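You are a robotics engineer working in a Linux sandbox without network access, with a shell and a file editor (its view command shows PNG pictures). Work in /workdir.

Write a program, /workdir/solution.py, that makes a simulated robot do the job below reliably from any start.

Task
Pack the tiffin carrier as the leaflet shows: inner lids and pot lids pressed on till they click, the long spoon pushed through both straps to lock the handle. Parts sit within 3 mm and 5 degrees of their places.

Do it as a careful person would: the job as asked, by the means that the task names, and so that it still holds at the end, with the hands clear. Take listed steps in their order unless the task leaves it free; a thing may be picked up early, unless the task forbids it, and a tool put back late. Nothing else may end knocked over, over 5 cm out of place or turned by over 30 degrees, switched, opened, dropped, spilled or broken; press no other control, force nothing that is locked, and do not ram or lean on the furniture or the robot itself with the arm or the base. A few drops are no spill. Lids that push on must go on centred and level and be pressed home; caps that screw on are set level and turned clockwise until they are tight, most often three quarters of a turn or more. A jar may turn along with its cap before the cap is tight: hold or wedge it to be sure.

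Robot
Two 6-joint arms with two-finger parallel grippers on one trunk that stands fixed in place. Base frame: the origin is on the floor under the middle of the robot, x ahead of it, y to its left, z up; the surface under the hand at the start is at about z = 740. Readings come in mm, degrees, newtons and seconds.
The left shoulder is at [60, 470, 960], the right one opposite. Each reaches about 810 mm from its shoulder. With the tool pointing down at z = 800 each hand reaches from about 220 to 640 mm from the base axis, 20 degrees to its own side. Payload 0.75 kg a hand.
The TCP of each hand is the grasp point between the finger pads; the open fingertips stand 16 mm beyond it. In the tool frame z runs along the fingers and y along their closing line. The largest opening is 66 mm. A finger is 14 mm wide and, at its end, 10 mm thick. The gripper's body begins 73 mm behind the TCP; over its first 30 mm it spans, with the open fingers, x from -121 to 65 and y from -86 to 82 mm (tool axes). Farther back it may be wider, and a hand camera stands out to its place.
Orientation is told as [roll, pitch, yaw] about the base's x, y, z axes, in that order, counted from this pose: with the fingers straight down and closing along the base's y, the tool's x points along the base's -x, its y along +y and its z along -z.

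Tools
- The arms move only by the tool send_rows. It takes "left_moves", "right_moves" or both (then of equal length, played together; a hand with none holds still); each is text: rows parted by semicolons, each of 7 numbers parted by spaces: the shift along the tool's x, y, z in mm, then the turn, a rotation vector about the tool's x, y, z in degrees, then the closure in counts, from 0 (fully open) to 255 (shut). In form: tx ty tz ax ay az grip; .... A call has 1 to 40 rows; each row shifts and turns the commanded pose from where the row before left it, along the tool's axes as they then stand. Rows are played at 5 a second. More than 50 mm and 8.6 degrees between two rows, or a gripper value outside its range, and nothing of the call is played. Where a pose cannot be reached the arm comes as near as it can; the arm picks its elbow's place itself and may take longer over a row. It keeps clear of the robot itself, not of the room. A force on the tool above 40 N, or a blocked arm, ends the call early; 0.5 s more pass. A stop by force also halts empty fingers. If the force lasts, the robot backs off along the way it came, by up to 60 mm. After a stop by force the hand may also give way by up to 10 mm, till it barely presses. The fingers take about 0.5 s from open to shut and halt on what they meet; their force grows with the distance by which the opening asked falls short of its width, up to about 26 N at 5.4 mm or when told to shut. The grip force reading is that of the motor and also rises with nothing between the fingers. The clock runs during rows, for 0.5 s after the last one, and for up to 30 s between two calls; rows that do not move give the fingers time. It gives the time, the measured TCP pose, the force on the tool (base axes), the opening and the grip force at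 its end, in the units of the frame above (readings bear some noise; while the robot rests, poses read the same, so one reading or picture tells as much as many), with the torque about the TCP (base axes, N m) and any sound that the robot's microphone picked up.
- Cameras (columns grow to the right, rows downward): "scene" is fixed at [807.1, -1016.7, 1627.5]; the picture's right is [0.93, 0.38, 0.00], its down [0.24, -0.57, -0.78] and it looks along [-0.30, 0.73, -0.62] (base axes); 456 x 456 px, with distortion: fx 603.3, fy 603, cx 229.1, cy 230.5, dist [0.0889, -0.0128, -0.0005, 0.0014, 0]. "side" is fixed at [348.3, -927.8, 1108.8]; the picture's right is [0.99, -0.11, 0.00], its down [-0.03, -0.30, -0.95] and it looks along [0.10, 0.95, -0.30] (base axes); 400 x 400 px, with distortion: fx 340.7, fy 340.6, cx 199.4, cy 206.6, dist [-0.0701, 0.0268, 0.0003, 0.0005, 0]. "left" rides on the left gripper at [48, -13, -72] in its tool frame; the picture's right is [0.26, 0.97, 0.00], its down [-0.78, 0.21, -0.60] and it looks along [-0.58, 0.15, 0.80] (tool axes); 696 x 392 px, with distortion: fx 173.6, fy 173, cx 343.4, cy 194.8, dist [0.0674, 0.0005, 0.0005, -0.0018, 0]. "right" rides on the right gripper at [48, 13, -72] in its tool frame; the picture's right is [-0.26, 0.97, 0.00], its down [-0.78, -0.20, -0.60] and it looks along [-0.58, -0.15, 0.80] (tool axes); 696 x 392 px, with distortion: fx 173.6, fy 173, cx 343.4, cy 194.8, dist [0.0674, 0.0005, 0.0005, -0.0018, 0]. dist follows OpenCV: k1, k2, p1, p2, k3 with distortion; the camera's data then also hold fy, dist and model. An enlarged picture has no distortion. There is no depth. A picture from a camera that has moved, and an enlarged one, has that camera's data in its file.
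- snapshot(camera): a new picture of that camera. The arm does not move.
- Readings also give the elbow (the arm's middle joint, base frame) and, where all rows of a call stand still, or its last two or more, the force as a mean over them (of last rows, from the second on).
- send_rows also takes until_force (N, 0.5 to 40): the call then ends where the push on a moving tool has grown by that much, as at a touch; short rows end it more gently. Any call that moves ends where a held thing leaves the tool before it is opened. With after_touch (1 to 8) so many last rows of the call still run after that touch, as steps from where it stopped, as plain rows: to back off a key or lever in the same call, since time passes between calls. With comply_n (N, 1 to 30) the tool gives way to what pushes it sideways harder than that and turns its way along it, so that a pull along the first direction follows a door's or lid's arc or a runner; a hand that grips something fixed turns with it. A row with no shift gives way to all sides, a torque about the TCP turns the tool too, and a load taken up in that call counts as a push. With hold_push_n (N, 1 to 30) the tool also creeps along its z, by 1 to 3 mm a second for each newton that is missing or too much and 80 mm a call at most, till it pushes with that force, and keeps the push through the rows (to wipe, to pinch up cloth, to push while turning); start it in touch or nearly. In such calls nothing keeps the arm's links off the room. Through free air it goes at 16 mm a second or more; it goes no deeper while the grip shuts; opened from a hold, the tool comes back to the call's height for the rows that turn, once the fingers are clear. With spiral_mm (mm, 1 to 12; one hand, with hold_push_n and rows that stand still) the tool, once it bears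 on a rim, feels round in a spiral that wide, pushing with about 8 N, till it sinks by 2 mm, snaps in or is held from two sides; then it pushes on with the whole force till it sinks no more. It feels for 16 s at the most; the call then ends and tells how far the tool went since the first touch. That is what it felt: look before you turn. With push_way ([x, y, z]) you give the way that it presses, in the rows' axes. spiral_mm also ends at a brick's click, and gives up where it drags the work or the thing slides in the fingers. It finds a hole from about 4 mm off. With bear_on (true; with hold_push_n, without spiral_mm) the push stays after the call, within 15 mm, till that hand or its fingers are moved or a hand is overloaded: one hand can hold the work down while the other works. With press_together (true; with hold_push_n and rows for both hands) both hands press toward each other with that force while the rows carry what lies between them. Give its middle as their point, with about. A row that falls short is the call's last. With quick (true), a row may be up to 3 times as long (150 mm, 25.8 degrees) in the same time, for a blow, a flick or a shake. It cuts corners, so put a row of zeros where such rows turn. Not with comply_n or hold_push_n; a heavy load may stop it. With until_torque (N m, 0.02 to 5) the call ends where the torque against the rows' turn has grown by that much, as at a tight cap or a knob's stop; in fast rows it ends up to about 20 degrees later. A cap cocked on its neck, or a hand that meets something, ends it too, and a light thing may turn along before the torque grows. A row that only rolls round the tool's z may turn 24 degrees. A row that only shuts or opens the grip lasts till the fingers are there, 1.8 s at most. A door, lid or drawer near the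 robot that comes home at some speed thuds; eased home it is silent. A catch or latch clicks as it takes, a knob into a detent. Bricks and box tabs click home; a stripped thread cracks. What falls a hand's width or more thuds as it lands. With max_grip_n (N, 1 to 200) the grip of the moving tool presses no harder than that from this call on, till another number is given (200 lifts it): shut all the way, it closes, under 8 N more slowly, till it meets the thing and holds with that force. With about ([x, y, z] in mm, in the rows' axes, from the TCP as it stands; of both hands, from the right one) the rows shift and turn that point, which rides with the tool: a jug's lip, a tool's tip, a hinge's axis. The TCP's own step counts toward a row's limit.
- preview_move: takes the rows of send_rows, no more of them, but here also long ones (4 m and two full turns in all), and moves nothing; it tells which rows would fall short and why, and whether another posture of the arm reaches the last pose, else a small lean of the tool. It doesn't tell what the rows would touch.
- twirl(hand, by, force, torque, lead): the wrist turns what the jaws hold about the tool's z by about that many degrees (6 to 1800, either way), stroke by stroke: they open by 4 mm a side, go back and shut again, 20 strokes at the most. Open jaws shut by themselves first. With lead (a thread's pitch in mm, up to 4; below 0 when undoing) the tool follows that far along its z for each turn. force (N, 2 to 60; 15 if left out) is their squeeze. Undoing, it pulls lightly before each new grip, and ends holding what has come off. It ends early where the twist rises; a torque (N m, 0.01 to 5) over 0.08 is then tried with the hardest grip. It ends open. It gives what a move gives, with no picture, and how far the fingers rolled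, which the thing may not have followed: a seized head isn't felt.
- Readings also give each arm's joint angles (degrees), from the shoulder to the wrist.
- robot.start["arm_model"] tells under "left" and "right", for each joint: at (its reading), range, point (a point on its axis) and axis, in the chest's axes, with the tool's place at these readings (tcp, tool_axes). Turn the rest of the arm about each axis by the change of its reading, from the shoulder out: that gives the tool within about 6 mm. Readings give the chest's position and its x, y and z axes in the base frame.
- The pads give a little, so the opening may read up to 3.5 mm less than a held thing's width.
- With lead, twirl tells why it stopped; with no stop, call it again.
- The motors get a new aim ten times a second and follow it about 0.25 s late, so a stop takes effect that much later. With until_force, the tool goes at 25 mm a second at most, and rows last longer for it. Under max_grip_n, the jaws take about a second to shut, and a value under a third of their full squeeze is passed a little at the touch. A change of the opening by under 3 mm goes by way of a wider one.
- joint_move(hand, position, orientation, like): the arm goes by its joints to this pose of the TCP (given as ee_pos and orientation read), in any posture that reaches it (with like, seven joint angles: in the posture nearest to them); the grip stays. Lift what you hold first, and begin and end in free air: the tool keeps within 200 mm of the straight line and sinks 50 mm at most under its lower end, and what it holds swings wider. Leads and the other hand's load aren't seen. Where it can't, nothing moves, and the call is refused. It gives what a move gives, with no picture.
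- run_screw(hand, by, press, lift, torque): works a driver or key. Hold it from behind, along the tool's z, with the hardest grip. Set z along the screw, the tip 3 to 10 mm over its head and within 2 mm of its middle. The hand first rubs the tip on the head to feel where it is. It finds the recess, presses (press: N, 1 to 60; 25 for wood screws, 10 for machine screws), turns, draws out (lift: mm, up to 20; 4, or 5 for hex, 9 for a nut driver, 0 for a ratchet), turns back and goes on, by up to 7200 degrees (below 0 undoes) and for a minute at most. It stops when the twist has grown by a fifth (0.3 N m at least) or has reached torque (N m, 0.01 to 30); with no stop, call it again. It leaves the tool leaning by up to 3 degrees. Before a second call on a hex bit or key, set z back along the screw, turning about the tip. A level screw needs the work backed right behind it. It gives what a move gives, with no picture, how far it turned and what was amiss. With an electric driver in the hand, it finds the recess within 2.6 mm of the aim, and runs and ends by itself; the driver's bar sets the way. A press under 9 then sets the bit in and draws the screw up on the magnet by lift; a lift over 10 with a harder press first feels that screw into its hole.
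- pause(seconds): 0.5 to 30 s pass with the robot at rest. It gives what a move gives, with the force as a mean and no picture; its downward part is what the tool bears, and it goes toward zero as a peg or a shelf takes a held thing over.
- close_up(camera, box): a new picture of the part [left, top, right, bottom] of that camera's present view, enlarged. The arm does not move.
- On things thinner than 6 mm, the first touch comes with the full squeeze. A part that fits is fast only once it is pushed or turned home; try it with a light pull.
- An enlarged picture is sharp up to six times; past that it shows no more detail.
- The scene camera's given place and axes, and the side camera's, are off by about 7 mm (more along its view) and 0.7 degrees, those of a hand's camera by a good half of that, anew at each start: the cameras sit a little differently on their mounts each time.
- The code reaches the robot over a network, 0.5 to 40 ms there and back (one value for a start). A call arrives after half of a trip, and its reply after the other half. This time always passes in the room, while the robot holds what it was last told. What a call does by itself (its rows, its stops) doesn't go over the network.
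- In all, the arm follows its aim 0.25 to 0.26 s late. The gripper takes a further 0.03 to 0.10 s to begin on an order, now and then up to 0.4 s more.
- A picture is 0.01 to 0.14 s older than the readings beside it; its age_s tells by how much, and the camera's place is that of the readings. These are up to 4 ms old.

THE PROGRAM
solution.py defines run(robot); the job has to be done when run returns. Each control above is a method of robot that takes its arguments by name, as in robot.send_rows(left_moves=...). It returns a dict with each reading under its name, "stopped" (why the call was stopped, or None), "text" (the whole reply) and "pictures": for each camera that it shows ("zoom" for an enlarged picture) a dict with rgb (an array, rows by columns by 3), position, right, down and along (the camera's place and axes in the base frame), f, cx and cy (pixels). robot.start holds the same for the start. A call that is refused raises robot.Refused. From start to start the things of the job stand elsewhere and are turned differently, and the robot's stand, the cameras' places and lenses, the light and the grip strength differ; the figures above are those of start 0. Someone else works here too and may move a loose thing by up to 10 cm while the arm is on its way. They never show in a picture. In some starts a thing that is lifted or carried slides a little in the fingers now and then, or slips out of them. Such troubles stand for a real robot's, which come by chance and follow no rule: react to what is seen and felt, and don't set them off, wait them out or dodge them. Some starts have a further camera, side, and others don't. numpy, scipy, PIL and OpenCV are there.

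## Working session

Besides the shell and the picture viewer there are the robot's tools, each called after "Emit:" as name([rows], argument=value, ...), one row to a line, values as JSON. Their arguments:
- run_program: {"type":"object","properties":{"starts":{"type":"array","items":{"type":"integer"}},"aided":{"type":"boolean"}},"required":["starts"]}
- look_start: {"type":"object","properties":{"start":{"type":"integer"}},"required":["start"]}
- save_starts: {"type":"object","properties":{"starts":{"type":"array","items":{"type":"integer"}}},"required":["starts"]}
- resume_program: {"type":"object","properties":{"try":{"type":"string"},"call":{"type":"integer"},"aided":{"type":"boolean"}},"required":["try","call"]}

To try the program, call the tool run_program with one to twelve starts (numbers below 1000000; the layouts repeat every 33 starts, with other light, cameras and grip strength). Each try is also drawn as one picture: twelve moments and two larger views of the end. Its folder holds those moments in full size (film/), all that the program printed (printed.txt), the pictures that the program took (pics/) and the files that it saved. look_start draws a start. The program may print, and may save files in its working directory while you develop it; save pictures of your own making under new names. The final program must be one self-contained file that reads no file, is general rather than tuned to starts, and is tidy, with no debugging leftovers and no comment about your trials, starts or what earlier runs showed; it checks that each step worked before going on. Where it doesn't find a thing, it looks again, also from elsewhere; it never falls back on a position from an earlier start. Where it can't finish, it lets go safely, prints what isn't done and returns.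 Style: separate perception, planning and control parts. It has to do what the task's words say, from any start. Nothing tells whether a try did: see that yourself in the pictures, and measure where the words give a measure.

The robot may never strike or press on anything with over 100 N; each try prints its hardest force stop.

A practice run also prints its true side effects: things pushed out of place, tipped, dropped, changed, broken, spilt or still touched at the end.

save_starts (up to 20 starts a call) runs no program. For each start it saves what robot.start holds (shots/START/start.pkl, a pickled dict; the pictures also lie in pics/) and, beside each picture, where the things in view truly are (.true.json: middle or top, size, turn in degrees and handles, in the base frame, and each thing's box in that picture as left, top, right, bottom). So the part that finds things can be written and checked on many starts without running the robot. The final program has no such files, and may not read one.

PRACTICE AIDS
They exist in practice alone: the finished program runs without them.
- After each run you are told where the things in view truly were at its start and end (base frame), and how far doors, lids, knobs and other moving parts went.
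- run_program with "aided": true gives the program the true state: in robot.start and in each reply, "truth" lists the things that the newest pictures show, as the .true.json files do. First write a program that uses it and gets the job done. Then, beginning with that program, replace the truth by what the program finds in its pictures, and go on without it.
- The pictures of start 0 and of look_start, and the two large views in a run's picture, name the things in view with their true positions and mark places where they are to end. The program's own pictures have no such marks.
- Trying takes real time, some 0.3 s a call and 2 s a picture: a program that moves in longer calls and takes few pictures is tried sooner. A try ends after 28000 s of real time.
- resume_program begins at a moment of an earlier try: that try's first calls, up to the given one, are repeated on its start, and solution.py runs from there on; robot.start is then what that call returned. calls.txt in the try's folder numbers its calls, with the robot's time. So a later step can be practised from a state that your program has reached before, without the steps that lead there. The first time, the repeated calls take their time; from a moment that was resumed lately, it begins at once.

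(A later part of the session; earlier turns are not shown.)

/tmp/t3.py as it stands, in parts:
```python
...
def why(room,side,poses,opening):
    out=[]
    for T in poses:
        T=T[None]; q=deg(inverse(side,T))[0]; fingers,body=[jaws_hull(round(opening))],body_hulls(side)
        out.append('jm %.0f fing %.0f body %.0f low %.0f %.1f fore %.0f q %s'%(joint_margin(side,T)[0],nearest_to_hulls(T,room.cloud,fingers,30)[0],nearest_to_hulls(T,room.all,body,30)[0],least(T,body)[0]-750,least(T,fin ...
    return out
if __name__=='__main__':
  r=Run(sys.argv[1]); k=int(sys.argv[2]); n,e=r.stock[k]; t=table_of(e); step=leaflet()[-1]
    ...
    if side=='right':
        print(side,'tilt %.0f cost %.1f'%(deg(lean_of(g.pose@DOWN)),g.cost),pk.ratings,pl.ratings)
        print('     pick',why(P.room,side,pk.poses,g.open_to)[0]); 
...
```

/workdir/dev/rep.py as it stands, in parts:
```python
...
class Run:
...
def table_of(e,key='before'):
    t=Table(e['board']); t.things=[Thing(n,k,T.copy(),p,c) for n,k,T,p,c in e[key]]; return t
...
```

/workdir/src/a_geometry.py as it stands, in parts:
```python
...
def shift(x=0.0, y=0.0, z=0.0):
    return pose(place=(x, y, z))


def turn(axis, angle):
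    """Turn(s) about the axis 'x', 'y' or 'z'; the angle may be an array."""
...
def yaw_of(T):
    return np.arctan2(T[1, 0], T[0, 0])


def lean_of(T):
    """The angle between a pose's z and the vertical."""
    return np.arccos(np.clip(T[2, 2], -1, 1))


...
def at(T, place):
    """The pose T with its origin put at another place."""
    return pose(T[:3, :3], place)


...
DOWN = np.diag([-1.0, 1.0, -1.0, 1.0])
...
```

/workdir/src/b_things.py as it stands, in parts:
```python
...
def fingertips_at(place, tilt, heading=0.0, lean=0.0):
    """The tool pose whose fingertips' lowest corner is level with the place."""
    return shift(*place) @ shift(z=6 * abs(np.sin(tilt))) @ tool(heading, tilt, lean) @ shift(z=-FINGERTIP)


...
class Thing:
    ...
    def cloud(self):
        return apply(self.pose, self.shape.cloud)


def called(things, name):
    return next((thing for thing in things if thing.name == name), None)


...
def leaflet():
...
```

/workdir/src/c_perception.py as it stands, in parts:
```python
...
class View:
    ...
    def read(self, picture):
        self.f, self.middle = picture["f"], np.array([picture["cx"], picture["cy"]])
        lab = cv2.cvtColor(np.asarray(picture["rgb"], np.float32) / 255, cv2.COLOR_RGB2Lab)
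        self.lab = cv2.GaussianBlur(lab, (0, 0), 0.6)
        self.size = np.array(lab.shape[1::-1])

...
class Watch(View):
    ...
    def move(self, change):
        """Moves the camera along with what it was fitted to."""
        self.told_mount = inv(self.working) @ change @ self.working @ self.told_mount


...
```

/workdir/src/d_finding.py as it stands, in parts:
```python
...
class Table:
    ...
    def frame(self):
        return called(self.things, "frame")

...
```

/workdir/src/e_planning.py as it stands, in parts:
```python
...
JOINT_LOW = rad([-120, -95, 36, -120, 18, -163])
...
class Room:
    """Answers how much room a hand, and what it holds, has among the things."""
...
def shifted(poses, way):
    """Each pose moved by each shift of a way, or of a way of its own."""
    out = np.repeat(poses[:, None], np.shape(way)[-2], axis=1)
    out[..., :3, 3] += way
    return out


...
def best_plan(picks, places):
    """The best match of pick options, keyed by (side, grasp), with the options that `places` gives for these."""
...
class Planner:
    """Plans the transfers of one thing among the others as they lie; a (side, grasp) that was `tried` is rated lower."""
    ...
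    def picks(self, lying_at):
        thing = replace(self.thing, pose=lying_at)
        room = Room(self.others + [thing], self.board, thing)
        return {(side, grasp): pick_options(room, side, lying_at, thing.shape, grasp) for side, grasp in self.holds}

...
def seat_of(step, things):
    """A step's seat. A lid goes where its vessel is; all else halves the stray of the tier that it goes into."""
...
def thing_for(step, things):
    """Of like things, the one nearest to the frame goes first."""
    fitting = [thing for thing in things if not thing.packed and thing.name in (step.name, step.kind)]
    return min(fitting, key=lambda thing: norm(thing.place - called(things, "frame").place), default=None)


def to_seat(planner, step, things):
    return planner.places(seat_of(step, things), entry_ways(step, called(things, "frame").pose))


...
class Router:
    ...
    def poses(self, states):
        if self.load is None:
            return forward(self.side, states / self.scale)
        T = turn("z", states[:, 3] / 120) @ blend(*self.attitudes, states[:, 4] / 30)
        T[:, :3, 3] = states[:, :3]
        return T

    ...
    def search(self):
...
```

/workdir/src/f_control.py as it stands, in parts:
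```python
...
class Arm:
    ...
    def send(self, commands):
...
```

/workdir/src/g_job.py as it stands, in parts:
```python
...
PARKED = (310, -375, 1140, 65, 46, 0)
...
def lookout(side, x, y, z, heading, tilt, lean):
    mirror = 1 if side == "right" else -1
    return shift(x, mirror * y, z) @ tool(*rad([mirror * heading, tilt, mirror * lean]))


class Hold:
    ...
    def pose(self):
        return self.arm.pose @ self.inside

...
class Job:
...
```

```bash
cd /workdir; cat > dev/rel.py <<'E'
import sys,re,glob,numpy as np
rows={}
for f in sorted(glob.glob('/workdir/runs/%s_start*/log.txt'%sys.argv[1])):
    s=re.findall(r'start(\d+)',f)[0]; bear=err=None
    for l in open(f):
        m=re.search(r'== pick (.*?) (left|right) rating \S+ tilt (\S+) heading (\S+)>(\S+) ?(again)?',l)
        if m: name,side,tilt,h=m[1],m[2],m[3],float(m[4] if m[6] else m[5]); bear=None
        m=re.search(r'ERR\((\S+) (\S+)',l)
        if m: err=np.array([float(m[1]),float(m[2])])
        m=re.search(r'bear \S+ \((\S+) (\S+) (\S+)\) F \((\S+) (\S+) (\S+)\)',l)
        if m: bear=np.array([float(m[1]),float(m[2])]); F=float(m[6])
        m=re.search(r'inspect (\w+).*\| \((\S+) (\S+) \S+\).*TRUE\((\S+) (\S+) .*frame \(.*\) (\S+)',l)
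        if m and bear is not None:
            y=np.radians(float(m[6])); R=np.array([[np.cos(y),-np.sin(y)],[np.sin(y),np.cos(y)]])
            if s=='22': R=-R
            true=R@[float(m[4]),float(m[5])]; d=true-bear+err; c=np.array([-np.sin(np.radians(h)),np.cos(np.radians(h))])
            k='pot lid' if 'pot' in name and 'lid' in name else name.split()[-1] if 'lid' not in name else name
            rows.setdefault((k,side),[]).append((s,np.linalg.norm(true),d,d@c,d@[c[1],-c[0]],F))
            bear=None
for k,v in sorted(rows.items()):
    D=np.array([r[2] for r in v]); print(k,len(v),'final rms %.1f max %.1f'%(np.sqrt(np.mean([r[1]**2 for r in v])),max(r[1] for r in v)),'shift mean',D.mean(0).round(1),'rms closing %.1f other %.1f'%tuple(np.sqrt(np.mean([[r[3]**2,r[4]**2] for r in v],0))))
    if 'pot' in k[0]: print('    ',' '.join('%s:%.1f,%.1f'%(r[0],r[3],r[4]) for r in v))
E
python3 dev/rel.py 026; grep -h "inspect" runs/026_start*/log.txt | grep -E "\| \([^)]*\) (9|1[0-9])\." | sed -E 's/stack [-0-9, ]+\|//' | cut -c1-150
```

```text
('carrier lid', 'left') 10 final rms 2.1 max 3.2 shift mean [-0.6  0.4] rms closing 0.9 other 1.2
('carrier lid', 'right') 3 final rms 0.8 max 1.4 shift mean [-0.3  0.2] rms closing 0.8 other 1.2
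('handle', 'left') 2 final rms 0.7 max 1.0 shift mean [-0.2  0.2] rms closing 1.2 other 0.7
('handle', 'right') 6 final rms 1.0 max 1.4 shift mean [-0.8 -0.6] rms closing 0.6 other 1.1
('inner lid', 'left') 24 final rms 1.6 max 2.8 shift mean [-0.   0.5] rms closing 1.0 other 1.0
('pot', 'left') 17 final rms 2.2 max 4.3 shift mean [-0.8  0.9] rms closing 1.4 other 1.6
     11:-0.1,-0.9 11:0.1,-1.3 19:1.7,-2.6 19:-0.5,-0.9 19:-1.8,-3.8 19:-0.6,-1.5 22:0.4,-1.5 22:1.6,-0.3 27:0.5,-0.4 27:2.3,-0.7 28:3.5,-2.6 28:-1.2,-0.3 28:-0.6,0.2 7:-1.0,-0.7 7:0.7,-1.8 9:0.4,-0.8 9:0.5,1.3
('pot', 'right') 12 final rms 1.6 max 2.7 shift mean [-0.7  0.6] rms closing 1.2 other 0.8
     12:-0.0,-0.3 12:0.1,-1.2 2:1.7,-1.5 2:-0.2,0.8 23:0.5,1.4 23:0.2,-0.5 23:0.6,-0.9 30:2.1,-0.3 30:1.5,0.0 30:2.5,-0.2 31:0.2,-0.4 31:1.1,0.7
('pot lid', 'left') 21 final rms 3.2 max 6.4 shift mean [-0.8  0.8] rms closing 2.2 other 1.6
     11:1.7,-1.5 11:0.2,-0.5 19:-0.6,-0.4 19:-5.7,-2.9 19:-5.1,-1.6 19:-1.3,-0.9 19:-5.4,1.9 19:1.1,-0.1 22:1.4,-2.0 22:-0.6,-2.2 22:0.6,2.8 27:1.7,-1.7 27:0.9,-1.2 27:-0.3,0.2 28:0.9,-1.2 28:-0.4,-1.0 28:-0.4,0.1 28:-0.8,-3.1 7:1.0,-1.2 9:0.0,0.0 9:-0.4,1.3
('pot lid', 'right') 15 final rms 1.8 max 4.1 shift mean [-0.7 -0.5] rms closing 1.2 other 1.9
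     12:1.1,-0.7 12:-1.1,0.1 12:0.6,-1.3 12:0.7,-0.8 2:1.2,-2.1 2:-0.5,-0.6 2:2.4,-0.4 23:0.4,-3.9 23:1.3,-2.7 23:-1.1,-4.2 30:0.1,-1.9 30:2.0,-0.9 31:0.1,0.5 31:0.3,1.0 7:1.6,-0.1
('tier', 'left') 30 final rms 1.3 max 2.2 shift mean [0.1 0.1] rms closing 0.7 other 0.8
('tier', 'right') 18 final rms 1.0 max 1.4 shift mean [0.4 0.4] rms closing 1.1 other 0.8
[954 1375]    inspect False  (-2.7 3.2 -0.1) 11.8 TRUE(-3.0 0.8 -3.0) tilt 11 frame (422.0 167.0) -89.0 2995/66 487/66 W2 W5 662/64 314/61 =309/65
[804 1119]    inspect True  (0.3 0.8 1.3) 11.0 TRUE(1.0 0.5 -3.0) tilt 11 frame (465.0 -29.0) -90.0 W3 W3 715/71 298/69 =302/70
[1116 1604]    inspect True  (-1.5 1.2 1.6) 9.0 TRUE(-2.0 0.5 -3.0) tilt 11 frame (467.0 70.0) -89.0 W1 W1 575/80 363/71 =364/71
[822 1180]    inspect True  (-2.0 0.9 1.9) 11.7 TRUE(-2.1 2.1 -3.0) tilt 11 frame (421.0 77.0) 81.0 W2 W2 FAIL642/58 326/76 =323/78
[935 1356]    inspect True  (-1.8 0.5 0.6) 10.3 TRUE(-0.9 0.0 -3.0) tilt 11 frame (422.0 1.0) -175.0 W2 W4 705/68 429/69 =428/70
[826 1214]    inspect False  (-2.0 1.7 0.4) 10.0 TRUE(-1.0 0.6 -3.0) tilt 10 frame (415.0 70.0) -90.0 W1 WFAIL4 599/78 261/72 =264/68
[834 1223]    inspect False  (-3.0 1.4 0.7) 10.2 TRUE(-1.0 0.6 -3.0) tilt 10 frame (415.0 70.0) -90.0 480/82 W2 WFAIL14 642/79 258/71 =258/69
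[848 1237]    inspect False  (1.2 2.9 -0.7) 11.4 TRUE(1.0 0.6 -3.0) tilt 11 frame (415.0 70.0) -90.0 W2 WFAIL4 667/79 254/70 =259/72
[856 1248]    inspect True  (0.5 1.4 -1.8) 12.1 TRUE(1.0 0.5 -3.0) tilt 11 frame (415.0 70.0) -90.0 464/76 W2 WFAIL7 667/80 241/78 =241/80
[713 1034]    inspect True  (-1.2 0.4 -0.9) 12.1 TRUE(-1.6 0.3 -3.0) tilt 11 frame (401.0 -36.0) -79.0 W2 W3 635/77 288/74 =290/72
[959 1668]    inspect True  (-1.4 -0.1 -3.5) 11.8 TRUE(-1.0 1.2 -3.0) tilt 11 frame (464.0 19.0) -90.0 W3 WFAIL3 625/80 160/75 =159/74
[738 1057]    inspect False  (-1.2 3.0 0.6) 10.9 TRUE(-1.0 0.9 -3.0) tilt 11 frame (465.0 70.0) -90.0 W4 WFAIL10 706/63 288/73 =288/72
[746 1067]    inspect False  (-2.5 1.5 -0.6) 11.7 TRUE(-1.0 0.9 -3.0) tilt 11 frame (465.0 70.0) -90.0 456/68 WFAIL3 WFAIL5 646/73 150/76 =150/76
[768 1090]    inspect True  (-0.6 -0.6 1.0) 10.6 TRUE(2.0 -1.0 -3.0) tilt 11 frame (465.0 70.0) -90.0 410/71 W2 W17 552/75 251/64 =249/67
```

```bash
cd /workdir; export OMP_NUM_THREADS=1; cat > /tmp/t4.py <<'E'
exec(open('/tmp/t3.py').read().split('if __name__')[0])
r=Run('026_start30')
for n,e in [r.round[1],r.round[8],r.round[-1]]:
    t=table_of(e,'after'); steps=leaflet(); k=[s.name for s in steps].index(e['step']); steps=steps[k+1:]; print('call',n,e['step'])
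    foreseen=[replace(x) for x in t.things]
    for step in steps:
        th=thing_for(step,foreseen)
        if step.kind=='carrier lid':
            P=Planner(foreseen,t.board,th); picks=P.picks(th.pose); on=to_seat(P,step,foreseen); print(th.place,t.frame.place)
            for (side,g),pk in picks.items():
                if pk.ratings.max()>-50: print('  ',side,'tilt %.0f'%deg(lean_of(g.pose@DOWN)),'pick %.1f'%pk.ratings.max(),(pk.ratings>-50).sum(),'place %.1f'%on(side,g).ratings.max(),why(P.room,side,pk.poses[[pk.ratings.argmax()]],g.open_to))
            print('  direct',best_plan(picks,on).rating)
            break
        th.pose,th.packed=seat_of(step,foreseen),True
E
python3 /tmp/t4.py; grep -E "== pick|MISHAP|put down" runs/026_start30/log.txt | cut -c1-120; sed -n 2p runs/026_start30/log.txt
```

```text
call 92 rice tier
[617.3 -20.9 751.8] [470.4 -27.3 751.1]
  direct -99.0
call 240 rasam tier's inner lid
[617.3 -20.9 751.8] [472.7 -26.2 751.6]
  direct -99.0
call 506 spice pot's lid
[617.3 -20.9 751.8] [470.4 -27.3 752. ]
  direct -99.0
[39 67] == pick rice tier right rating 28 tilt 8 heading 70>90 
[92 156] == pick dal tier left rating 22 tilt 40 heading -71>-40 
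[132 215] == pick inner lid left rating 21 tilt 41 heading 0>-9 
[172 261] == pick rasam tier left rating 26 tilt 30 heading 0>-40 
[211 309] == pick inner lid left rating 20 tilt 40 heading 41>-10 
[251 357] == pick empty tier right rating 30 tilt 15 heading 80>89 
[291 406] == pick cashew pot right rating 22 tilt 22 heading -25>4 
[340 468] == pick cashew pot right rating 16 tilt 22 heading 8>3 again
[376 512] == pick spice pot right rating 19 tilt 31 heading 65>89 
[415 569] == pick pot lid right rating 18 tilt 30 heading -30>-19 
[464 634] == pick pot lid right rating 25 tilt 30 heading 60>69 
[506 695]    MISHAP no hand can bring the carrier lid to its place 
[544 768]    MISHAP no hand can bring the carrier lid to its place 2717/70
[580 856]    MISHAP no hand can bring the carrier lid to its place 2749/69
[616 944]    MISHAP no hand can bring the carrier lid to its place 2756/69
[652 1022]    MISHAP no hand can bring the carrier lid to its place 2753/70
[688 1097]    MISHAP no hand can bring the carrier lid to its place 2741/69
[724 1170]    MISHAP no hand can bring the carrier lid to its place 2736/68
[760 1243]    MISHAP no hand can bring the carrier lid to its place 2755/69
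[39 67]     rasam tier(646.7 284.1 751.3) dal tier(606.9 132.2 751.7) rice tier(605.5 -188.0 751.7) empty tier(455.7 -188.2 751.0) carrier lid(617.3 -20.9 751.8) inner lid(390.4 288.0 752.2) inner lid(455.7 131.9 752.2) frame(471.4 -28.1 750.7) pot lid(481.3 -303.4 751.7) pot lid(552.5 -413.8 751.9) cashew pot(635.2 -446.9 752.5) spice pot(571.7 -303.0 751.1) rest(367.9 -3.3 750.0) spoon(368.7 -19.9 769.8)^9 handle(399.9 -413.6 750.2)
```

```bash
cd /workdir; export OMP_NUM_THREADS=1; cat > /tmp/t5.py <<'E'
exec(open('/tmp/t3.py').read().split('if __name__')[0])
r=Run('026_start30')
n,e=r.round[0]; t=table_of(e,'before'); th=called(t.things,'carrier lid'); P=Planner(t.things,t.board,th)
JOINT_LOW[2]=rad(15)
for (side,g),pk in P.picks(th.pose).items():
    if pk.ratings.max()>-50:
        for i in np.argsort(-pk.ratings)[:2]: print('  ',side,'tilt %.0f'%deg(lean_of(g.pose@DOWN)),'head %.0f'%deg(yaw_of(pk.poses[i]@DOWN)),'pick %.1f'%pk.ratings[i],(pk.ratings>-50).sum(),why(P.room,side,shifted(pk.poses[[i]],[[0,0,0],[0,0,38]])[0],g.open_to))
E
python3 /tmp/t5.py; cat dev/maps.py | head -30; grep -E "lag" runs/026_start2/log.txt | cut -c1-150 | head; sed -n '/^\[37[0-9] /,/^\[39[5-9] /p' runs/026_start2/log.txt | cut -c1-170 | head -30
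```

```text
   right tilt 40 head 48 pick -9.5 1 ['jm 2 fing 2 body 0 low 45 17.6 fore 6 q [ 37.  65.  43.  13.  33. -19.]', 'jm 6 fing 20 body 17 low 83 55.6 fore 6 q [ 37.  61.  43.  11.  36. -18.]']
   right tilt 40 head 0 pick -99.0 1 ['jm -14 fing 12 body -12 low 44 17.6 fore -11 q [ 47.  81.  11. -33.  62.  56.]', 'jm -10 fing 30 body 7 low 82 55.6 fore -11 q [ 47.  77.  11. -32.  65.  54.]']
exec(open('/workdir/dev/pv.py').read())
import json,glob,pickle
def layout(n):
    tr={}
    for f in glob.glob('/workdir/shots/%d/pics/*.true.json'%n):
        j=json.load(open(f)); j=j['things'] if isinstance(j,dict) and 'things' in j else j
        for t in j: tr[(t['name'],tuple(t['centre']))]=t
    return true_things(list(tr.values()))
def plot(things,board,n,k=.4):
    im=np.full((int(560*k),int(1100*k),3),255,np.uint8)
    P=lambda p:np.int32(np.c_[(550-p[:,1])*k,(760-p[:,0])*k])
    cv2.polylines(im,[P(apply(board,[[-430,-175,0],[430,-175,0],[430,175,0],[-430,175,0]]))],True,(200,100,0))
    col={'frame':(0,0,255),'tier':(120,120,120),'pot':(0,120,200),'pot lid':(0,200,0),'inner lid':(200,200,100),'carrier lid':(0,0,0),'handle':(200,0,200),'spoon':(255,0,0),'rest':(50,100,150)}
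    for t in things: cv2.polylines(im,[cv2.convexHull(P(t.cloud()))],True,col[t.kind],1)
    cv2.putText(im,str(n),(3,14),0,.5,(0,0,0)); return im,P
if __name__=='__main__':
    ims=[]
    for n in range(33):
        th,b=layout(n); f=called(th,'frame'); ims.append(plot(th,b,n)[0]); print(n,f.place[:2],int(deg(yaw_of(f.pose))),b[:2,3],end=' | ')
    sheet(ims[:20],4)
[52 116]      lag 25 (31.9 54.0 50.9 3.9 67.4 -10.3) (0.3 -2.3 0.0 0.1 -0.3 0.0)
[53 117]      lag 29 (32.0 52.5 48.1 3.8 71.4 -10.0) (0.1 -3.1 0.9 0.2 -1.0 -0.1)
[380 520]      lag 40 (42.7 56.4 15.4 14.1 93.7 -10.3) (0.2 -2.8 -1.8 0.7 3.0 0.5)
[385 529]      lag 50 (51.9 28.8 64.6 12.8 73.0 -5.2) (0.4 -4.9 -0.9 -0.1 2.5 1.0)
[386 530]      lag 50 (51.9 28.5 65.3 12.7 72.3 -4.9) (0.4 -4.5 -1.6 -0.0 3.2 0.6)
[409 565]      lag 51 (54.9 40.6 50.9 -25.7 80.9 74.6) (0.2 -5.3 0.3 -0.4 1.5 -0.7)
[414 571]      lag 52 (54.7 39.7 53.2 -25.8 78.7 75.8) (0.2 -5.6 0.5 0.2 1.3 -0.7)
[415 572]      lag 52 (54.7 39.3 54.3 -25.7 77.6 76.6) (0.2 -5.4 -0.0 0.2 1.7 -1.2)
[421 578]      lag 58 (54.7 39.3 53.7 -25.8 78.0 76.3) (0.3 -5.2 -1.5 0.3 2.5 -1.6)
[506 686]      lag 61 (44.8 34.5 62.4 16.9 54.8 -32.1) (0.3 -5.1 -1.5 -0.1 2.7 0.9)
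[374 509]    align* (-0.3 0.6 6.5) ERR(-0.6 1.4 0.0) hand(0.2 0.2 -0.5)(-0.2 -0.1 -0.0) lean 0.6/1 fr (457.8 -29.4 751.7) 0.1 -90.7 W2 W1 160/95 100/89 =101/90
[377 516]      glide (-0.1 0.1 2.2)
[378 517]      bear 2 (0.1 0.1 0.9) F (-2.2 -1.9 4.2)
[380 520]      lag 40 (42.7 56.4 15.4 14.1 93.7 -10.3) (0.2 -2.8 -1.8 0.7 3.0 0.5)
[384 520]    inspect True stack 1,-2 -0,-2 1,-1 1,-1 | (-0.3 1.0 0.8) 0.4 TRUE(0.7 1.3 0.5) tilt 0 frame (460.0 -26.0) -90.0 W3 W2 206/89 220/95 =212/96
[384 520] == pick pot lid right rating 19 tilt 30 heading -30>-19 
[385 529]      lag 50 (51.9 28.8 64.6 12.8 73.0 -5.2) (0.4 -4.9 -0.9 -0.1 2.5 1.0)
[386 530]      lag 50 (51.9 28.5 65.3 12.7 72.3 -4.9) (0.4 -4.5 -1.6 -0.0 3.2 0.6)
[396 546]      glide (0.2 -0.3 -0.1)
```

```bash
cd /workdir; cat src/a_geometry.py | sed -n 1,205p | grep -v "^$" | sed -n 95,175p
```

```text
                     np.arctan2(M[..., 2, 1], -M[..., 2, 0])], -1)
def jacobian(side, q, point):
    """How a point that rides with the tool moves with each joint."""
    local = inv(forward(side, q)) @ np.r_[point, 1]
    return ((forward(side, q + 1e-5 * np.eye(6)) @ local)[:, :3] - point).T / 1e-5
def blend(A, B, fractions):
    """Poses on the straight way from A to B."""
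    f = np.asarray(fractions, float)[:, None]
    w = Rotation.from_matrix(B[:3, :3] @ A[:3, :3].T).as_rotvec()
    T = np.tile(np.eye(4), (len(f), 1, 1))
    T[:, :3, :3] = Rotation.from_rotvec(f * w).as_matrix() @ A[:3, :3]
    T[:, :3, 3] = A[:3, 3] + f * (B[:3, 3] - A[:3, 3])
    return T
def separation(A, B):
    """Distance and angle between two poses."""
    cosine = (np.trace(A[:3, :3].T @ B[:3, :3]) - 1) / 2
    return norm(A[:3, 3] - B[:3, 3]), np.arccos(np.clip(cosine, -1, 1))
def densify(poses, step, angle):
    """The poses with others between them, no more than step and angle apart."""
    out = [poses[0][None]]
    for A, B in zip(poses[:-1], poses[1:]):
        d, a = separation(A, B)
        n = int(max(1, np.ceil(d / step), np.ceil(a / angle)))
        out.append(blend(A, B, np.arange(1, n + 1) / n))
    return np.concatenate(out)
def ring(radius, z, count):
    a = (np.arange(count) + 0.5) * 2 * np.pi / count
    return np.stack([radius * np.cos(a), radius * np.sin(a), np.full(count, float(z))], 1)
def box(xs, ys, zs):
    return np.array(list(itertools.product(xs, ys, zs)), float)
class Hull:
    """A convex body; a hollow one can be looked into from above."""
    def __init__(self, corners, hollow=False):
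        hull = ConvexHull(np.asarray(corners, float))
        self.corners = hull.points[hull.vertices]
        self.planes = np.unique(hull.equations.round(4), axis=0).astype(np.float32)
        self.hollow = hollow
    def distance(self, points):
        """A lower bound of the points' distances; below zero inside."""
        return (points @ self.planes[:, :3].T + self.planes[:, 3]).max(-1)
    def hides(self, eye, points, swell=0.0, short=0.0):
        """Which points have the body, swollen by so many mm, between the eye and a place `short` of them."""
        rays = points - eye
        at_eye = self.planes[:, :3] @ eye + self.planes[:, 3] - swell
        rate = (rays - short * unit(rays)) @ self.planes[:, :3].T + 1e-9
        entries = np.where(rate < 0, -at_eye / rate, 0)
        leave = np.where(rate > 0, -at_eye / rate, 1).min(1)
        crossed = np.maximum(entries.max(1), 0) < np.minimum(leave, 1)
        if self.hollow:
            crossed &= (self.planes[entries.argmax(1), 2] < 0.99) | (self.distance(points) > -2.2)
        return crossed
```

```bash
cd /workdir; export OMP_NUM_THREADS=1; grep -n "def inverse" -A22 src/a_geometry.py; cat > /tmp/t5.py <<'E'
exec(open('/tmp/t3.py').read().split('if __name__')[0])
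r=Run('026_start30')
n,e=r.round[1]; t=table_of(e,'after'); th=called(t.things,'carrier lid')
room=Room(t.things,t.board,th); fr=Room([x for x in t.things if x.packed],t.board); fr.cloud=fr.all=np.concatenate([x.cloud() for x in t.things if x.packed])
for tilt in (35,40,45,50,55):
    g=shift(x=5*np.sin(rad(tilt)))@fingertips_at((0,0,16),rad(tilt))
    for h in (36,42,48,54,60,66):
        T=shift(*th.place)@turn('z',rad(h))@g
        print(tilt,h,why(room,'right',[T],48)[0],'| carrier',' '.join(why(fr,'right',[T],48)[0].split()[2:6]))
E
python3 /tmp/t5.py
```

```text
126:def inverse(side, T):
127-    """Joint angles (elbow up) of tool pose(s); the arm stretches towards what is too far."""
128-    w = wrist_of(T) - SHOULDER[side]
129-    d = norm(w, axis=-1)
130-    raised = np.arccos(np.clip((UPPER_ARM**2 + d**2 - FOREARM**2) / (2 * UPPER_ARM * d), -1, 1))
131-    bent = np.arccos(np.clip((d**2 - UPPER_ARM**2 - FOREARM**2) / (2 * UPPER_ARM * FOREARM), -1, 1))
132-    q0 = np.arctan2(w[..., 1], w[..., 0])
133-    q1 = np.arctan2(np.hypot(w[..., 0], w[..., 1]), w[..., 2]) - raised - UPPER_ARM_BEND
134-    q2 = bent + UPPER_ARM_BEND
135-    M = np.swapaxes(turn("z", q0) @ turn("y", q1 + q2), -1, -2) @ T
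136-    return np.stack([q0, q1, q2, np.arctan2(M[..., 1, 2], M[..., 0, 2]),
137-                     np.arccos(np.clip(M[..., 2, 2], -1, 1)),
138-                     np.arctan2(M[..., 2, 1], -M[..., 2, 0])], -1)
139-
140-
141-def jacobian(side, q, point):
142-    """How a point that rides with the tool moves with each joint."""
143-    local = inv(forward(side, q)) @ np.r_[point, 1]
144-    return ((forward(side, q + 1e-5 * np.eye(6)) @ local)[:, :3] - point).T / 1e-5
145-
146-
147-def blend(A, B, fractions):
148-    """Poses on the straight way from A to B."""
35 36 jm -3 fing 9 body -1 low 54 17.8 fore -18 q [39. 69. 33. -3. 43.  5.] | carrier fing 9 body -1
35 42 jm -3 fing 6 body 7 low 54 17.8 fore -6 q [38. 69. 33.  3. 43. -5.] | carrier fing 6 body 7
35 48 jm -5 fing 8 body 13 low 54 17.8 fore 6 q [ 37.  70.  31.   9.  45. -15.] | carrier fing 8 body 13
35 54 jm -8 fing 9 body 13 low 54 17.8 fore 17 q [ 36.  72.  28.  14.  48. -24.] | carrier fing 9 body 13
35 60 jm -17 fing 15 body 13 low 54 17.8 fore 28 q [ 35.  76.  19.  18.  54. -32.] | carrier fing 15 body 13
35 66 jm -25 fing 22 body 12 low 54 17.8 fore 39 q [ 34.  80.  11.  21.  60. -38.] | carrier fing 22 body 12
40 36 jm 2 fing 4 body -3 low 45 17.8 fore -18 q [40. 65. 44. -4. 31.  6.] | carrier fing 4 body -3
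40 42 jm 2 fing 5 body 7 low 45 17.8 fore -5 q [38. 65. 44.  5. 31. -7.] | carrier fing 5 body 7
40 48 jm 2 fing 4 body 8 low 45 17.8 fore 9 q [ 37.  65.  43.  13.  33. -20.] | carrier fing 4 body 8
40 54 jm 1 fing 9 body 8 low 45 17.8 fore 22 q [ 35.  66.  41.  20.  36. -31.] | carrier fing 9 body 8
40 60 jm -2 fing 14 body 8 low 45 17.8 fore 35 q [ 34.  69.  36.  25.  41. -40.] | carrier fing 14 body 8
40 66 jm -7 fing 22 body 8 low 45 17.8 fore 46 q [ 33.  72.  29.  28.  47. -47.] | carrier fing 22 body 8
45 36 jm 3 fing 0 body -4 low 36 17.8 fore -19 q [40. 62. 52. -7. 21.  9.] | carrier fing 0 body -4
45 42 jm 3 fing 1 body 3 low 36 17.8 fore -4 q [ 38.  62.  52.   8.  21. -10.] | carrier fing 1 body 3
45 48 jm 4 fing 3 body 4 low 36 17.8 fore 12 q [ 36.  63.  51.  21.  23. -27.] | carrier fing 3 body 4
45 54 jm 3 fing 6 body 5 low 36 17.8 fore 26 q [ 35.  64.  49.  30.  27. -41.] | carrier fing 6 body 5
45 60 jm 1 fing 13 body 5 low 36 17.8 fore 40 q [ 34.  66.  45.  36.  33. -50.] | carrier fing 13 body 5
45 66 jm -1 fing 21 body 4 low 36 17.8 fore 53 q [ 32.  68.  39.  38.  39. -57.] | carrier fing 21 body 4
50 36 jm -6 fing -2 body -4 low 27 17.8 fore -17 q [ 40.  61.  58. -14.  12.  16.] | carrier fing -2 body -4
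50 42 jm -6 fing -3 body 0 low 27 17.8 fore -2 q [ 38.  61.  58.  15.  12. -17.] | carrier fing -3 body 0
50 48 jm -3 fing 1 body -1 low 27 17.8 fore 14 q [ 36.  61.  57.  36.  15. -43.] | carrier fing 1 body -1
50 54 jm 3 fing 5 body -1 low 27 17.8 fore 30 q [ 35.  62.  55.  46.  21. -57.] | carrier fing 5 body -1
50 60 jm 3 fing 13 body -1 low 27 17.8 fore 46 q [ 33.  64.  51.  50.  27. -65.] | carrier fing 13 body -1
50 66 jm 1 fing 21 body -1 low 27 17.8 fore 60 q [ 32.  66.  46.  51.  34. -69.] | carrier fing 21 body -1
55 36 jm -14 fing -2 body -6 low 18 17.8 fore -12 q [ 40.  60.  62. -50.   4.  52.] | carrier fing -2 body -6
55 42 jm -14 fing -3 body -7 low 18 17.8 fore 2 q [ 38.  60.  62.  52.   4. -54.] | carrier fing -3 body -7
55 48 jm -7 fing 0 body -6 low 18 17.8 fore 18 q [ 36.  61.  61.  69.  11. -76.] | carrier fing 0 body -6
55 54 jm -1 fing 5 body -6 low 18 17.8 fore 35 q [ 34.  62.  59.  70.  17. -81.] | carrier fing 5 body -6
55 60 jm 4 fing 13 body -6 low 18 17.8 fore 51 q [ 32.  63.  55.  68.  24. -83.] | carrier fing 13 body -6
55 66 jm 1 fing 21 body -3 low 18 17.8 fore 66 q [ 31.  66.  50.  65.  31. -83.] | carrier fing 21 body -3
```

```bash
cd /workdir; cp solution.py /tmp/sol026.py; cp -r src src_026; cat dev/build.sh; cat src/a_geometry.py src/b_things.py src/c_perception.py src/d_finding.py src/e_planning.py src/f_control.py src/g_job.py > solution.py; cat >> solution.py <<'E'

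import pickle
def run(robot):
    job=Job(robot); rec=[]
    for arm in job.arms.values():
        arm.move(at(arm.pose, [*arm.pose[:2, 3], 1075]), lookout(arm.side, *PARKED))
    def mv(arm,tag,*p,**k):
        b=arm.joints; s=arm.sag.copy(); arm.move(*p,**k)
        rec.append(dict(side=arm.side,tag=tag,begun=b,aimed=arm.aimed,lead=arm.lead,command=arm.command,joints=arm.joints,t=job.link.readings['t']))
    for side,arm in job.arms.items():
        for x,y,z,tilt in ((590,-320,930,22),(480,-330,930,8),(560,-330,870,30)):
            P=lookout(side,x,y,z,15,tilt,0)
            mv(arm,'far',shift(z=64)@P)
            for rep in range(3):
                mv(arm,'down',shift(z=15)@P,speed=6)
                for d in (10,7,4,0): mv(arm,'glide',shift(z=d)@P,speed=4)
                if rep==1:
                    b=arm.joints; arm.aimed,arm.lead=b,np.zeros(6); arm.send([b+arm.sag]); arm.send([arm.command])
                    rec.append(dict(side=side,tag='relax',begun=b,aimed=b,lead=arm.lead,command=arm.command,joints=arm.joints,t=0))
                if rep==2: mv(arm,'rise64',shift(z=64)@P,speed=8)
                else:
                    for d in (6,14,64): mv(arm,'rise%d'%d+'r'*rep,shift(z=d)@P,speed=4 if d<20 else 8)
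        arm.move(lookout(side,*PARKED))
    pickle.dump(rec,open('rec.pkl','wb'))
E
```

```text
#!/bin/bash
cd /workdir; cat src/[a-g]_*.py > solution.py
if [ "$1" = dev ]; then head -2 dev/truthworld.py >> solution.py; cat dev/logger.py $2 >> solution.py; fi
python3 -c "exec(open('solution.py').read())"
```

Emit:
run_program(starts=[2,19,23,28,30,31], aided=true)

```text
start 2: the program ran to its end; ended at 197 s after 154 calls; force stops 0; side effects: none; picture: runs/027_start2/film.png
truly, at the start (base frame, mm): carrier frame middle [460.0, -27.0, 875.0], turned -90.0 degrees; rice tier middle [594.0, -188.0, 777.0], turned -90.0 degrees; dal tier middle [596.0, 132.0, 777.0], turned -90.0 degrees; rasam tier middle [620.0, 280.0, 777.0], turned 78.0 degrees; empty tier middle [463.0, -162.0, 777.0], turned -89.0 degrees; spice powder pot middle [623.0, -296.0, 762.0], turned 79.0 degrees; cashew pot middle [603.0, -436.0, 762.0], turned -148.0 degrees; carrier lid middle [615.0, -28.0, 764.0], turned -90.0 degrees; carrier handle middle [337.0, -209.0, 777.0], turned 105.0 degrees; long spoon middle [357.0, -19.0, 768.0], turned -90.0 degrees; inner lid middle [446.0, 133.0, 758.0], turned -90.0 degrees; inner lid middle [446.0, 283.0, 758.0], turned -90.0 degrees; pot lid middle [434.0, -436.0, 760.0], turned -127.0 degrees; pot lid middle [485.0, -289.0, 760.0], turned 8.0 degrees; spoon rest middle [357.0, -2.0, 760.0], turned -90.0 degrees; blue board middle [505.0, -28.0, 745.0], turned -90.0 degrees
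truly, at the end (base frame, mm): carrier frame middle [460.0, -27.0, 875.0], turned -90.0 degrees; rice tier middle [594.0, -188.0, 777.0], turned -90.0 degrees; dal tier middle [596.0, 132.0, 777.0], turned -90.0 degrees; rasam tier middle [620.0, 280.0, 777.0], turned 78.0 degrees; empty tier middle [463.0, -162.0, 777.0], turned -89.0 degrees; spice powder pot middle [623.0, -296.0, 762.0], turned 79.0 degrees; cashew pot middle [603.0, -436.0, 762.0], turned -148.0 degrees; carrier lid middle [615.0, -28.0, 764.0], turned -90.0 degrees; carrier handle middle [337.0, -209.0, 777.0], turned 105.0 degrees; long spoon middle [357.0, -19.0, 768.0], turned -90.0 degrees; inner lid middle [446.0, 133.0, 758.0], turned -90.0 degrees; inner lid middle [446.0, 283.0, 758.0], turned -90.0 degrees; pot lid middle [434.0, -436.0, 760.0], turned -127.0 degrees; pot lid middle [485.0, -289.0, 760.0], turned 8.0 degrees; orange t-shirt middle [439.0, 562.0, 778.0]

start 19: the program ran to its end; ended at 198 s after 154 calls; force stops 0; side effects: none; picture: runs/027_start19/film.png
truly, at the start (base frame, mm): carrier frame middle [465.0, 70.0, 875.0], turned -90.0 degrees; rice tier middle [600.0, -90.0, 777.0], turned -90.0 degrees; dal tier middle [647.0, 227.0, 777.0], turned -145.0 degrees; rasam tier middle [616.0, 413.0, 777.0], turned -102.0 degrees; empty tier middle [450.0, -90.0, 777.0], turned -90.0 degrees; spice powder pot middle [579.0, -214.0, 762.0], turned 6.0 degrees; cashew pot middle [650.0, -368.0, 760.0], turned -168.0 degrees; carrier lid middle [620.0, 70.0, 764.0], turned -90.0 degrees; carrier handle middle [342.0, -133.0, 777.0], turned -104.0 degrees; long spoon middle [362.0, 78.0, 768.0], turned -90.0 degrees; inner lid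 middle [351.0, 256.0, 758.0], turned -171.0 degrees; inner lid middle [405.0, 424.0, 758.0], turned -143.0 degrees; pot lid middle [512.0, -339.0, 760.0], turned 20.0 degrees; pot lid middle [475.0, -205.0, 760.0], turned -90.0 degrees; spoon rest middle [362.0, 95.0, 760.0], turned -90.0 degrees; blue board middle [510.0, 70.0, 745.0], turned -90.0 degrees
truly, at the end (base frame, mm): carrier frame middle [465.0, 70.0, 875.0], turned -90.0 degrees; rice tier middle [600.0, -90.0, 777.0], turned -90.0 degrees; dal tier middle [647.0, 227.0, 777.0], turned -145.0 degrees; rasam tier middle [616.0, 413.0, 777.0], turned -102.0 degrees; empty tier middle [450.0, -90.0, 777.0], turned -90.0 degrees; spice powder pot middle [579.0, -214.0, 762.0], turned 6.0 degrees; cashew pot middle [650.0, -368.0, 760.0], turned -168.0 degrees; carrier lid middle [620.0, 70.0, 764.0], turned -90.0 degrees; carrier handle middle [342.0, -133.0, 777.0], turned -104.0 degrees; long spoon middle [362.0, 78.0, 768.0], turned -90.0 degrees; inner lid middle [351.0, 256.0, 758.0], turned -171.0 degrees; inner lid middle [405.0, 424.0, 758.0], turned -143.0 degrees; pot lid middle [512.0, -339.0, 760.0], turned 20.0 degrees; pot lid middle [475.0, -205.0, 760.0], turned -90.0 degrees

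start 23: the program ran to its end; ended at 204 s after 154 calls; force stops 0; side effects: none; picture: runs/027_start23/film.png
truly, at the start (base frame, mm): carrier frame middle [426.0, -2.0, 875.0], turned 178.0 degrees; rice tier middle [550.0, -140.0, 777.0], turned -90.0 degrees; dal tier middle [621.0, 207.0, 777.0], turned 178.0 degrees; rasam tier middle [552.0, 377.0, 777.0], turned 61.0 degrees; empty tier middle [400.0, -140.0, 777.0], turned -90.0 degrees; spice powder pot middle [494.0, -253.0, 762.0], turned 85.0 degrees; cashew pot middle [574.0, -388.0, 762.0], turned -24.0 degrees; carrier lid middle [569.0, 44.0, 764.0], turned 82.0 degrees; carrier handle middle [335.0, -280.0, 777.0], turned -90.0 degrees; long spoon middle [312.0, 28.0, 768.0], turned -90.0 degrees; inner lid middle [400.0, 180.0, 758.0], turned -90.0 degrees; inner lid middle [353.0, 361.0, 758.0], turned 176.0 degrees; pot lid middle [474.0, -357.0, 760.0], turned 121.0 degrees; pot lid middle [425.0, -255.0, 760.0], turned -90.0 degrees; spoon rest middle [312.0, 45.0, 760.0], turned -90.0 degrees; blue board middle [460.0, 20.0, 745.0], turned -90.0 degrees
truly, at the end (base frame, mm): carrier frame middle [426.0, -2.0, 875.0], turned 178.0 degrees; rice tier middle [550.0, -140.0, 777.0], turned -90.0 degrees; dal tier middle [621.0, 207.0, 777.0], turned 178.0 degrees; rasam tier middle [552.0, 377.0, 777.0], turned 61.0 degrees; empty tier middle [400.0, -140.0, 777.0], turned -90.0 degrees; spice powder pot middle [494.0, -253.0, 762.0], turned 85.0 degrees; cashew pot middle [574.0, -388.0, 762.0], turned -24.0 degrees; carrier lid middle [569.0, 44.0, 764.0], turned 82.0 degrees; carrier handle middle [335.0, -280.0, 777.0], turned -90.0 degrees;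 long spoon middle [312.0, 28.0, 768.0], turned -90.0 degrees; inner lid middle [400.0, 180.0, 758.0], turned -90.0 degrees; inner lid middle [353.0, 361.0, 758.0], turned 176.0 degrees; pot lid middle [474.0, -357.0, 760.0], turned 121.0 degrees; pot lid middle [425.0, -255.0, 760.0], turned -90.0 degrees; orange t-shirt middle [389.0, 612.0, 778.0]

start 28: the program ran to its end; ended at 202 s after 154 calls; force stops 0; side effects: none; picture: runs/027_start28/film.png
truly, at the start (base frame, mm): carrier frame middle [465.0, 70.0, 875.0], turned -90.0 degrees; rice tier middle [600.0, -90.0, 777.0], turned -90.0 degrees; dal tier middle [676.0, 273.0, 777.0], turned -32.0 degrees; rasam tier middle [604.0, 436.0, 777.0], turned 4.0 degrees; empty tier middle [450.0, -90.0, 777.0], turned -90.0 degrees; spice powder pot middle [592.0, -202.0, 762.0], turned -128.0 degrees; cashew pot middle [399.0, -356.0, 762.0], turned -140.0 degrees; carrier lid middle [620.0, 70.0, 764.0], turned -90.0 degrees; carrier handle middle [339.0, -187.0, 777.0], turned 97.0 degrees; long spoon middle [362.0, 78.0, 768.0], turned -90.0 degrees; inner lid middle [450.0, 230.0, 758.0], turned -90.0 degrees; inner lid middle [378.0, 433.0, 758.0], turned -104.0 degrees; pot lid middle [532.0, -340.0, 760.0], turned 56.0 degrees; pot lid middle [475.0, -205.0, 760.0], turned -90.0 degrees; spoon rest middle [362.0, 95.0, 760.0], turned -90.0 degrees; blue board middle [510.0, 70.0, 745.0], turned -90.0 degrees
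truly, at the end (base frame, mm): carrier frame middle [465.0, 70.0, 875.0], turned -90.0 degrees; rice tier middle [600.0, -90.0, 777.0], turned -90.0 degrees; dal tier middle [676.0, 273.0, 777.0], turned -32.0 degrees; rasam tier middle [604.0, 436.0, 777.0], turned 4.0 degrees; empty tier middle [450.0, -90.0, 777.0], turned -90.0 degrees; spice powder pot middle [592.0, -202.0, 762.0], turned -128.0 degrees; cashew pot middle [399.0, -356.0, 762.0], turned -140.0 degrees; carrier lid middle [620.0, 70.0, 764.0], turned -90.0 degrees; carrier handle middle [339.0, -187.0, 777.0], turned 97.0 degrees; long spoon middle [362.0, 78.0, 768.0], turned -90.0 degrees; inner lid middle [450.0, 230.0, 758.0], turned -90.0 degrees; inner lid middle [378.0, 433.0, 758.0], turned -104.0 degrees; pot lid middle [532.0, -340.0, 760.0], turned 56.0 degrees; pot lid middle [475.0, -205.0, 760.0], turned -90.0 degrees

start 30: the program ran to its end; ended at 201 s after 154 calls; force stops 0; side effects: none; picture: runs/027_start30/film.png
truly, at the start (base frame, mm): carrier frame middle [465.0, -30.0, 875.0], turned -90.0 degrees; rice tier middle [600.0, -190.0, 777.0], turned -90.0 degrees; dal tier middle [600.0, 130.0, 777.0], turned -90.0 degrees; rasam tier middle [640.0, 282.0, 777.0], turned 150.0 degrees; empty tier middle [450.0, -190.0, 777.0], turned -90.0 degrees; spice powder pot middle [565.0, -305.0, 762.0], turned -90.0 degrees; cashew pot middle [629.0, -448.0, 762.0], turned 94.0 degrees; carrier lid middle [611.0, -23.0, 764.0], turned -171.0 degrees; carrier handle middle [394.0, -415.0, 777.0], turned -67.0 degrees; long spoon middle [362.0, -22.0, 768.0], turned -90.0 degrees; inner lid middle [450.0, 130.0, 758.0], turned -90.0 degrees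; inner lid middle [385.0, 286.0, 758.0], turned 119.0 degrees; pot lid middle [546.0, -415.0, 760.0], turned 159.0 degrees; pot lid middle [475.0, -305.0, 760.0], turned -90.0 degrees; spoon rest middle [362.0, -5.0, 760.0], turned -90.0 degrees; blue board middle [510.0, -30.0, 745.0], turned -90.0 degrees
truly, at the end (base frame, mm): carrier frame middle [465.0, -30.0, 875.0], turned -90.0 degrees; rice tier middle [600.0, -190.0, 777.0], turned -90.0 degrees; dal tier middle [600.0, 130.0, 777.0], turned -90.0 degrees; rasam tier middle [640.0, 282.0, 777.0], turned 150.0 degrees; empty tier middle [450.0, -190.0, 777.0], turned -90.0 degrees; spice powder pot middle [565.0, -305.0, 762.0], turned -90.0 degrees; cashew pot middle [629.0, -448.0, 762.0], turned 94.0 degrees; carrier lid middle [611.0, -23.0, 764.0], turned -171.0 degrees; carrier handle middle [394.0, -415.0, 777.0], turned -67.0 degrees; long spoon middle [362.0, -22.0, 768.0], turned -90.0 degrees; inner lid middle [450.0, 130.0, 758.0], turned -90.0 degrees; inner lid middle [385.0, 286.0, 758.0], turned 119.0 degrees; pot lid middle [546.0, -415.0, 760.0], turned 159.0 degrees; pot lid middle [475.0, -305.0, 760.0], turned -90.0 degrees; orange t-shirt middle [439.0, 562.0, 778.0]

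start 31: the program ran to its end; ended at 203 s after 154 calls; force stops 0; side effects: none; picture: runs/027_start31/film.png
truly, at the start (base frame, mm): carrier frame middle [415.0, -30.0, 875.0], turned -90.0 degrees; rice tier middle [550.0, -190.0, 777.0], turned -90.0 degrees; dal tier middle [670.0, 129.0, 773.0], turned -89.0 degrees; rasam tier middle [592.0, 330.0, 777.0], turned -153.0 degrees; empty tier middle [400.0, -190.0, 777.0], turned -90.0 degrees; spice powder pot middle [515.0, -305.0, 762.0], turned -90.0 degrees; cashew pot middle [510.0, -414.0, 762.0], turned 129.0 degrees; carrier lid middle [570.0, -30.0, 764.0], turned -90.0 degrees; carrier handle middle [335.0, -330.0, 777.0], turned -90.0 degrees; long spoon middle [312.0, -22.0, 768.0], turned -90.0 degrees; inner lid middle [431.0, 121.0, 758.0], turned 116.0 degrees; inner lid middle [385.0, 308.0, 758.0], turned -135.0 degrees; pot lid middle [601.0, -414.0, 760.0], turned -43.0 degrees; pot lid middle [425.0, -305.0, 760.0], turned -90.0 degrees; spoon rest middle [312.0, -5.0, 760.0], turned -90.0 degrees; blue board middle [460.0, -30.0, 745.0], turned -90.0 degrees
truly, at the end (base frame, mm): carrier frame middle [415.0, -30.0, 875.0], turned -90.0 degrees; rice tier middle [550.0, -190.0, 777.0], turned -90.0 degrees; dal tier middle [670.0, 129.0, 773.0], turned -89.0 degrees; rasam tier middle [592.0, 330.0, 777.0], turned -153.0 degrees; empty tier middle [400.0, -190.0, 777.0], turned -90.0 degrees; spice powder pot middle [515.0, -305.0, 762.0], turned -90.0 degrees; cashew pot middle [510.0, -414.0, 762.0], turned 129.0 degrees; carrier lid middle [570.0, -30.0, 764.0], turned -90.0 degrees; carrier handle middle [335.0, -330.0, 777.0], turned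 -90.0 degrees; long spoon middle [312.0, -22.0, 768.0], turned -90.0 degrees; inner lid middle [431.0, 121.0, 758.0], turned 116.0 degrees; inner lid middle [385.0, 308.0, 758.0], turned -135.0 degrees; pot lid middle [601.0, -414.0, 760.0], turned -43.0 degrees; pot lid middle [425.0, -305.0, 760.0], turned -90.0 degrees; orange t-shirt middle [389.0, 562.0, 778.0]
```

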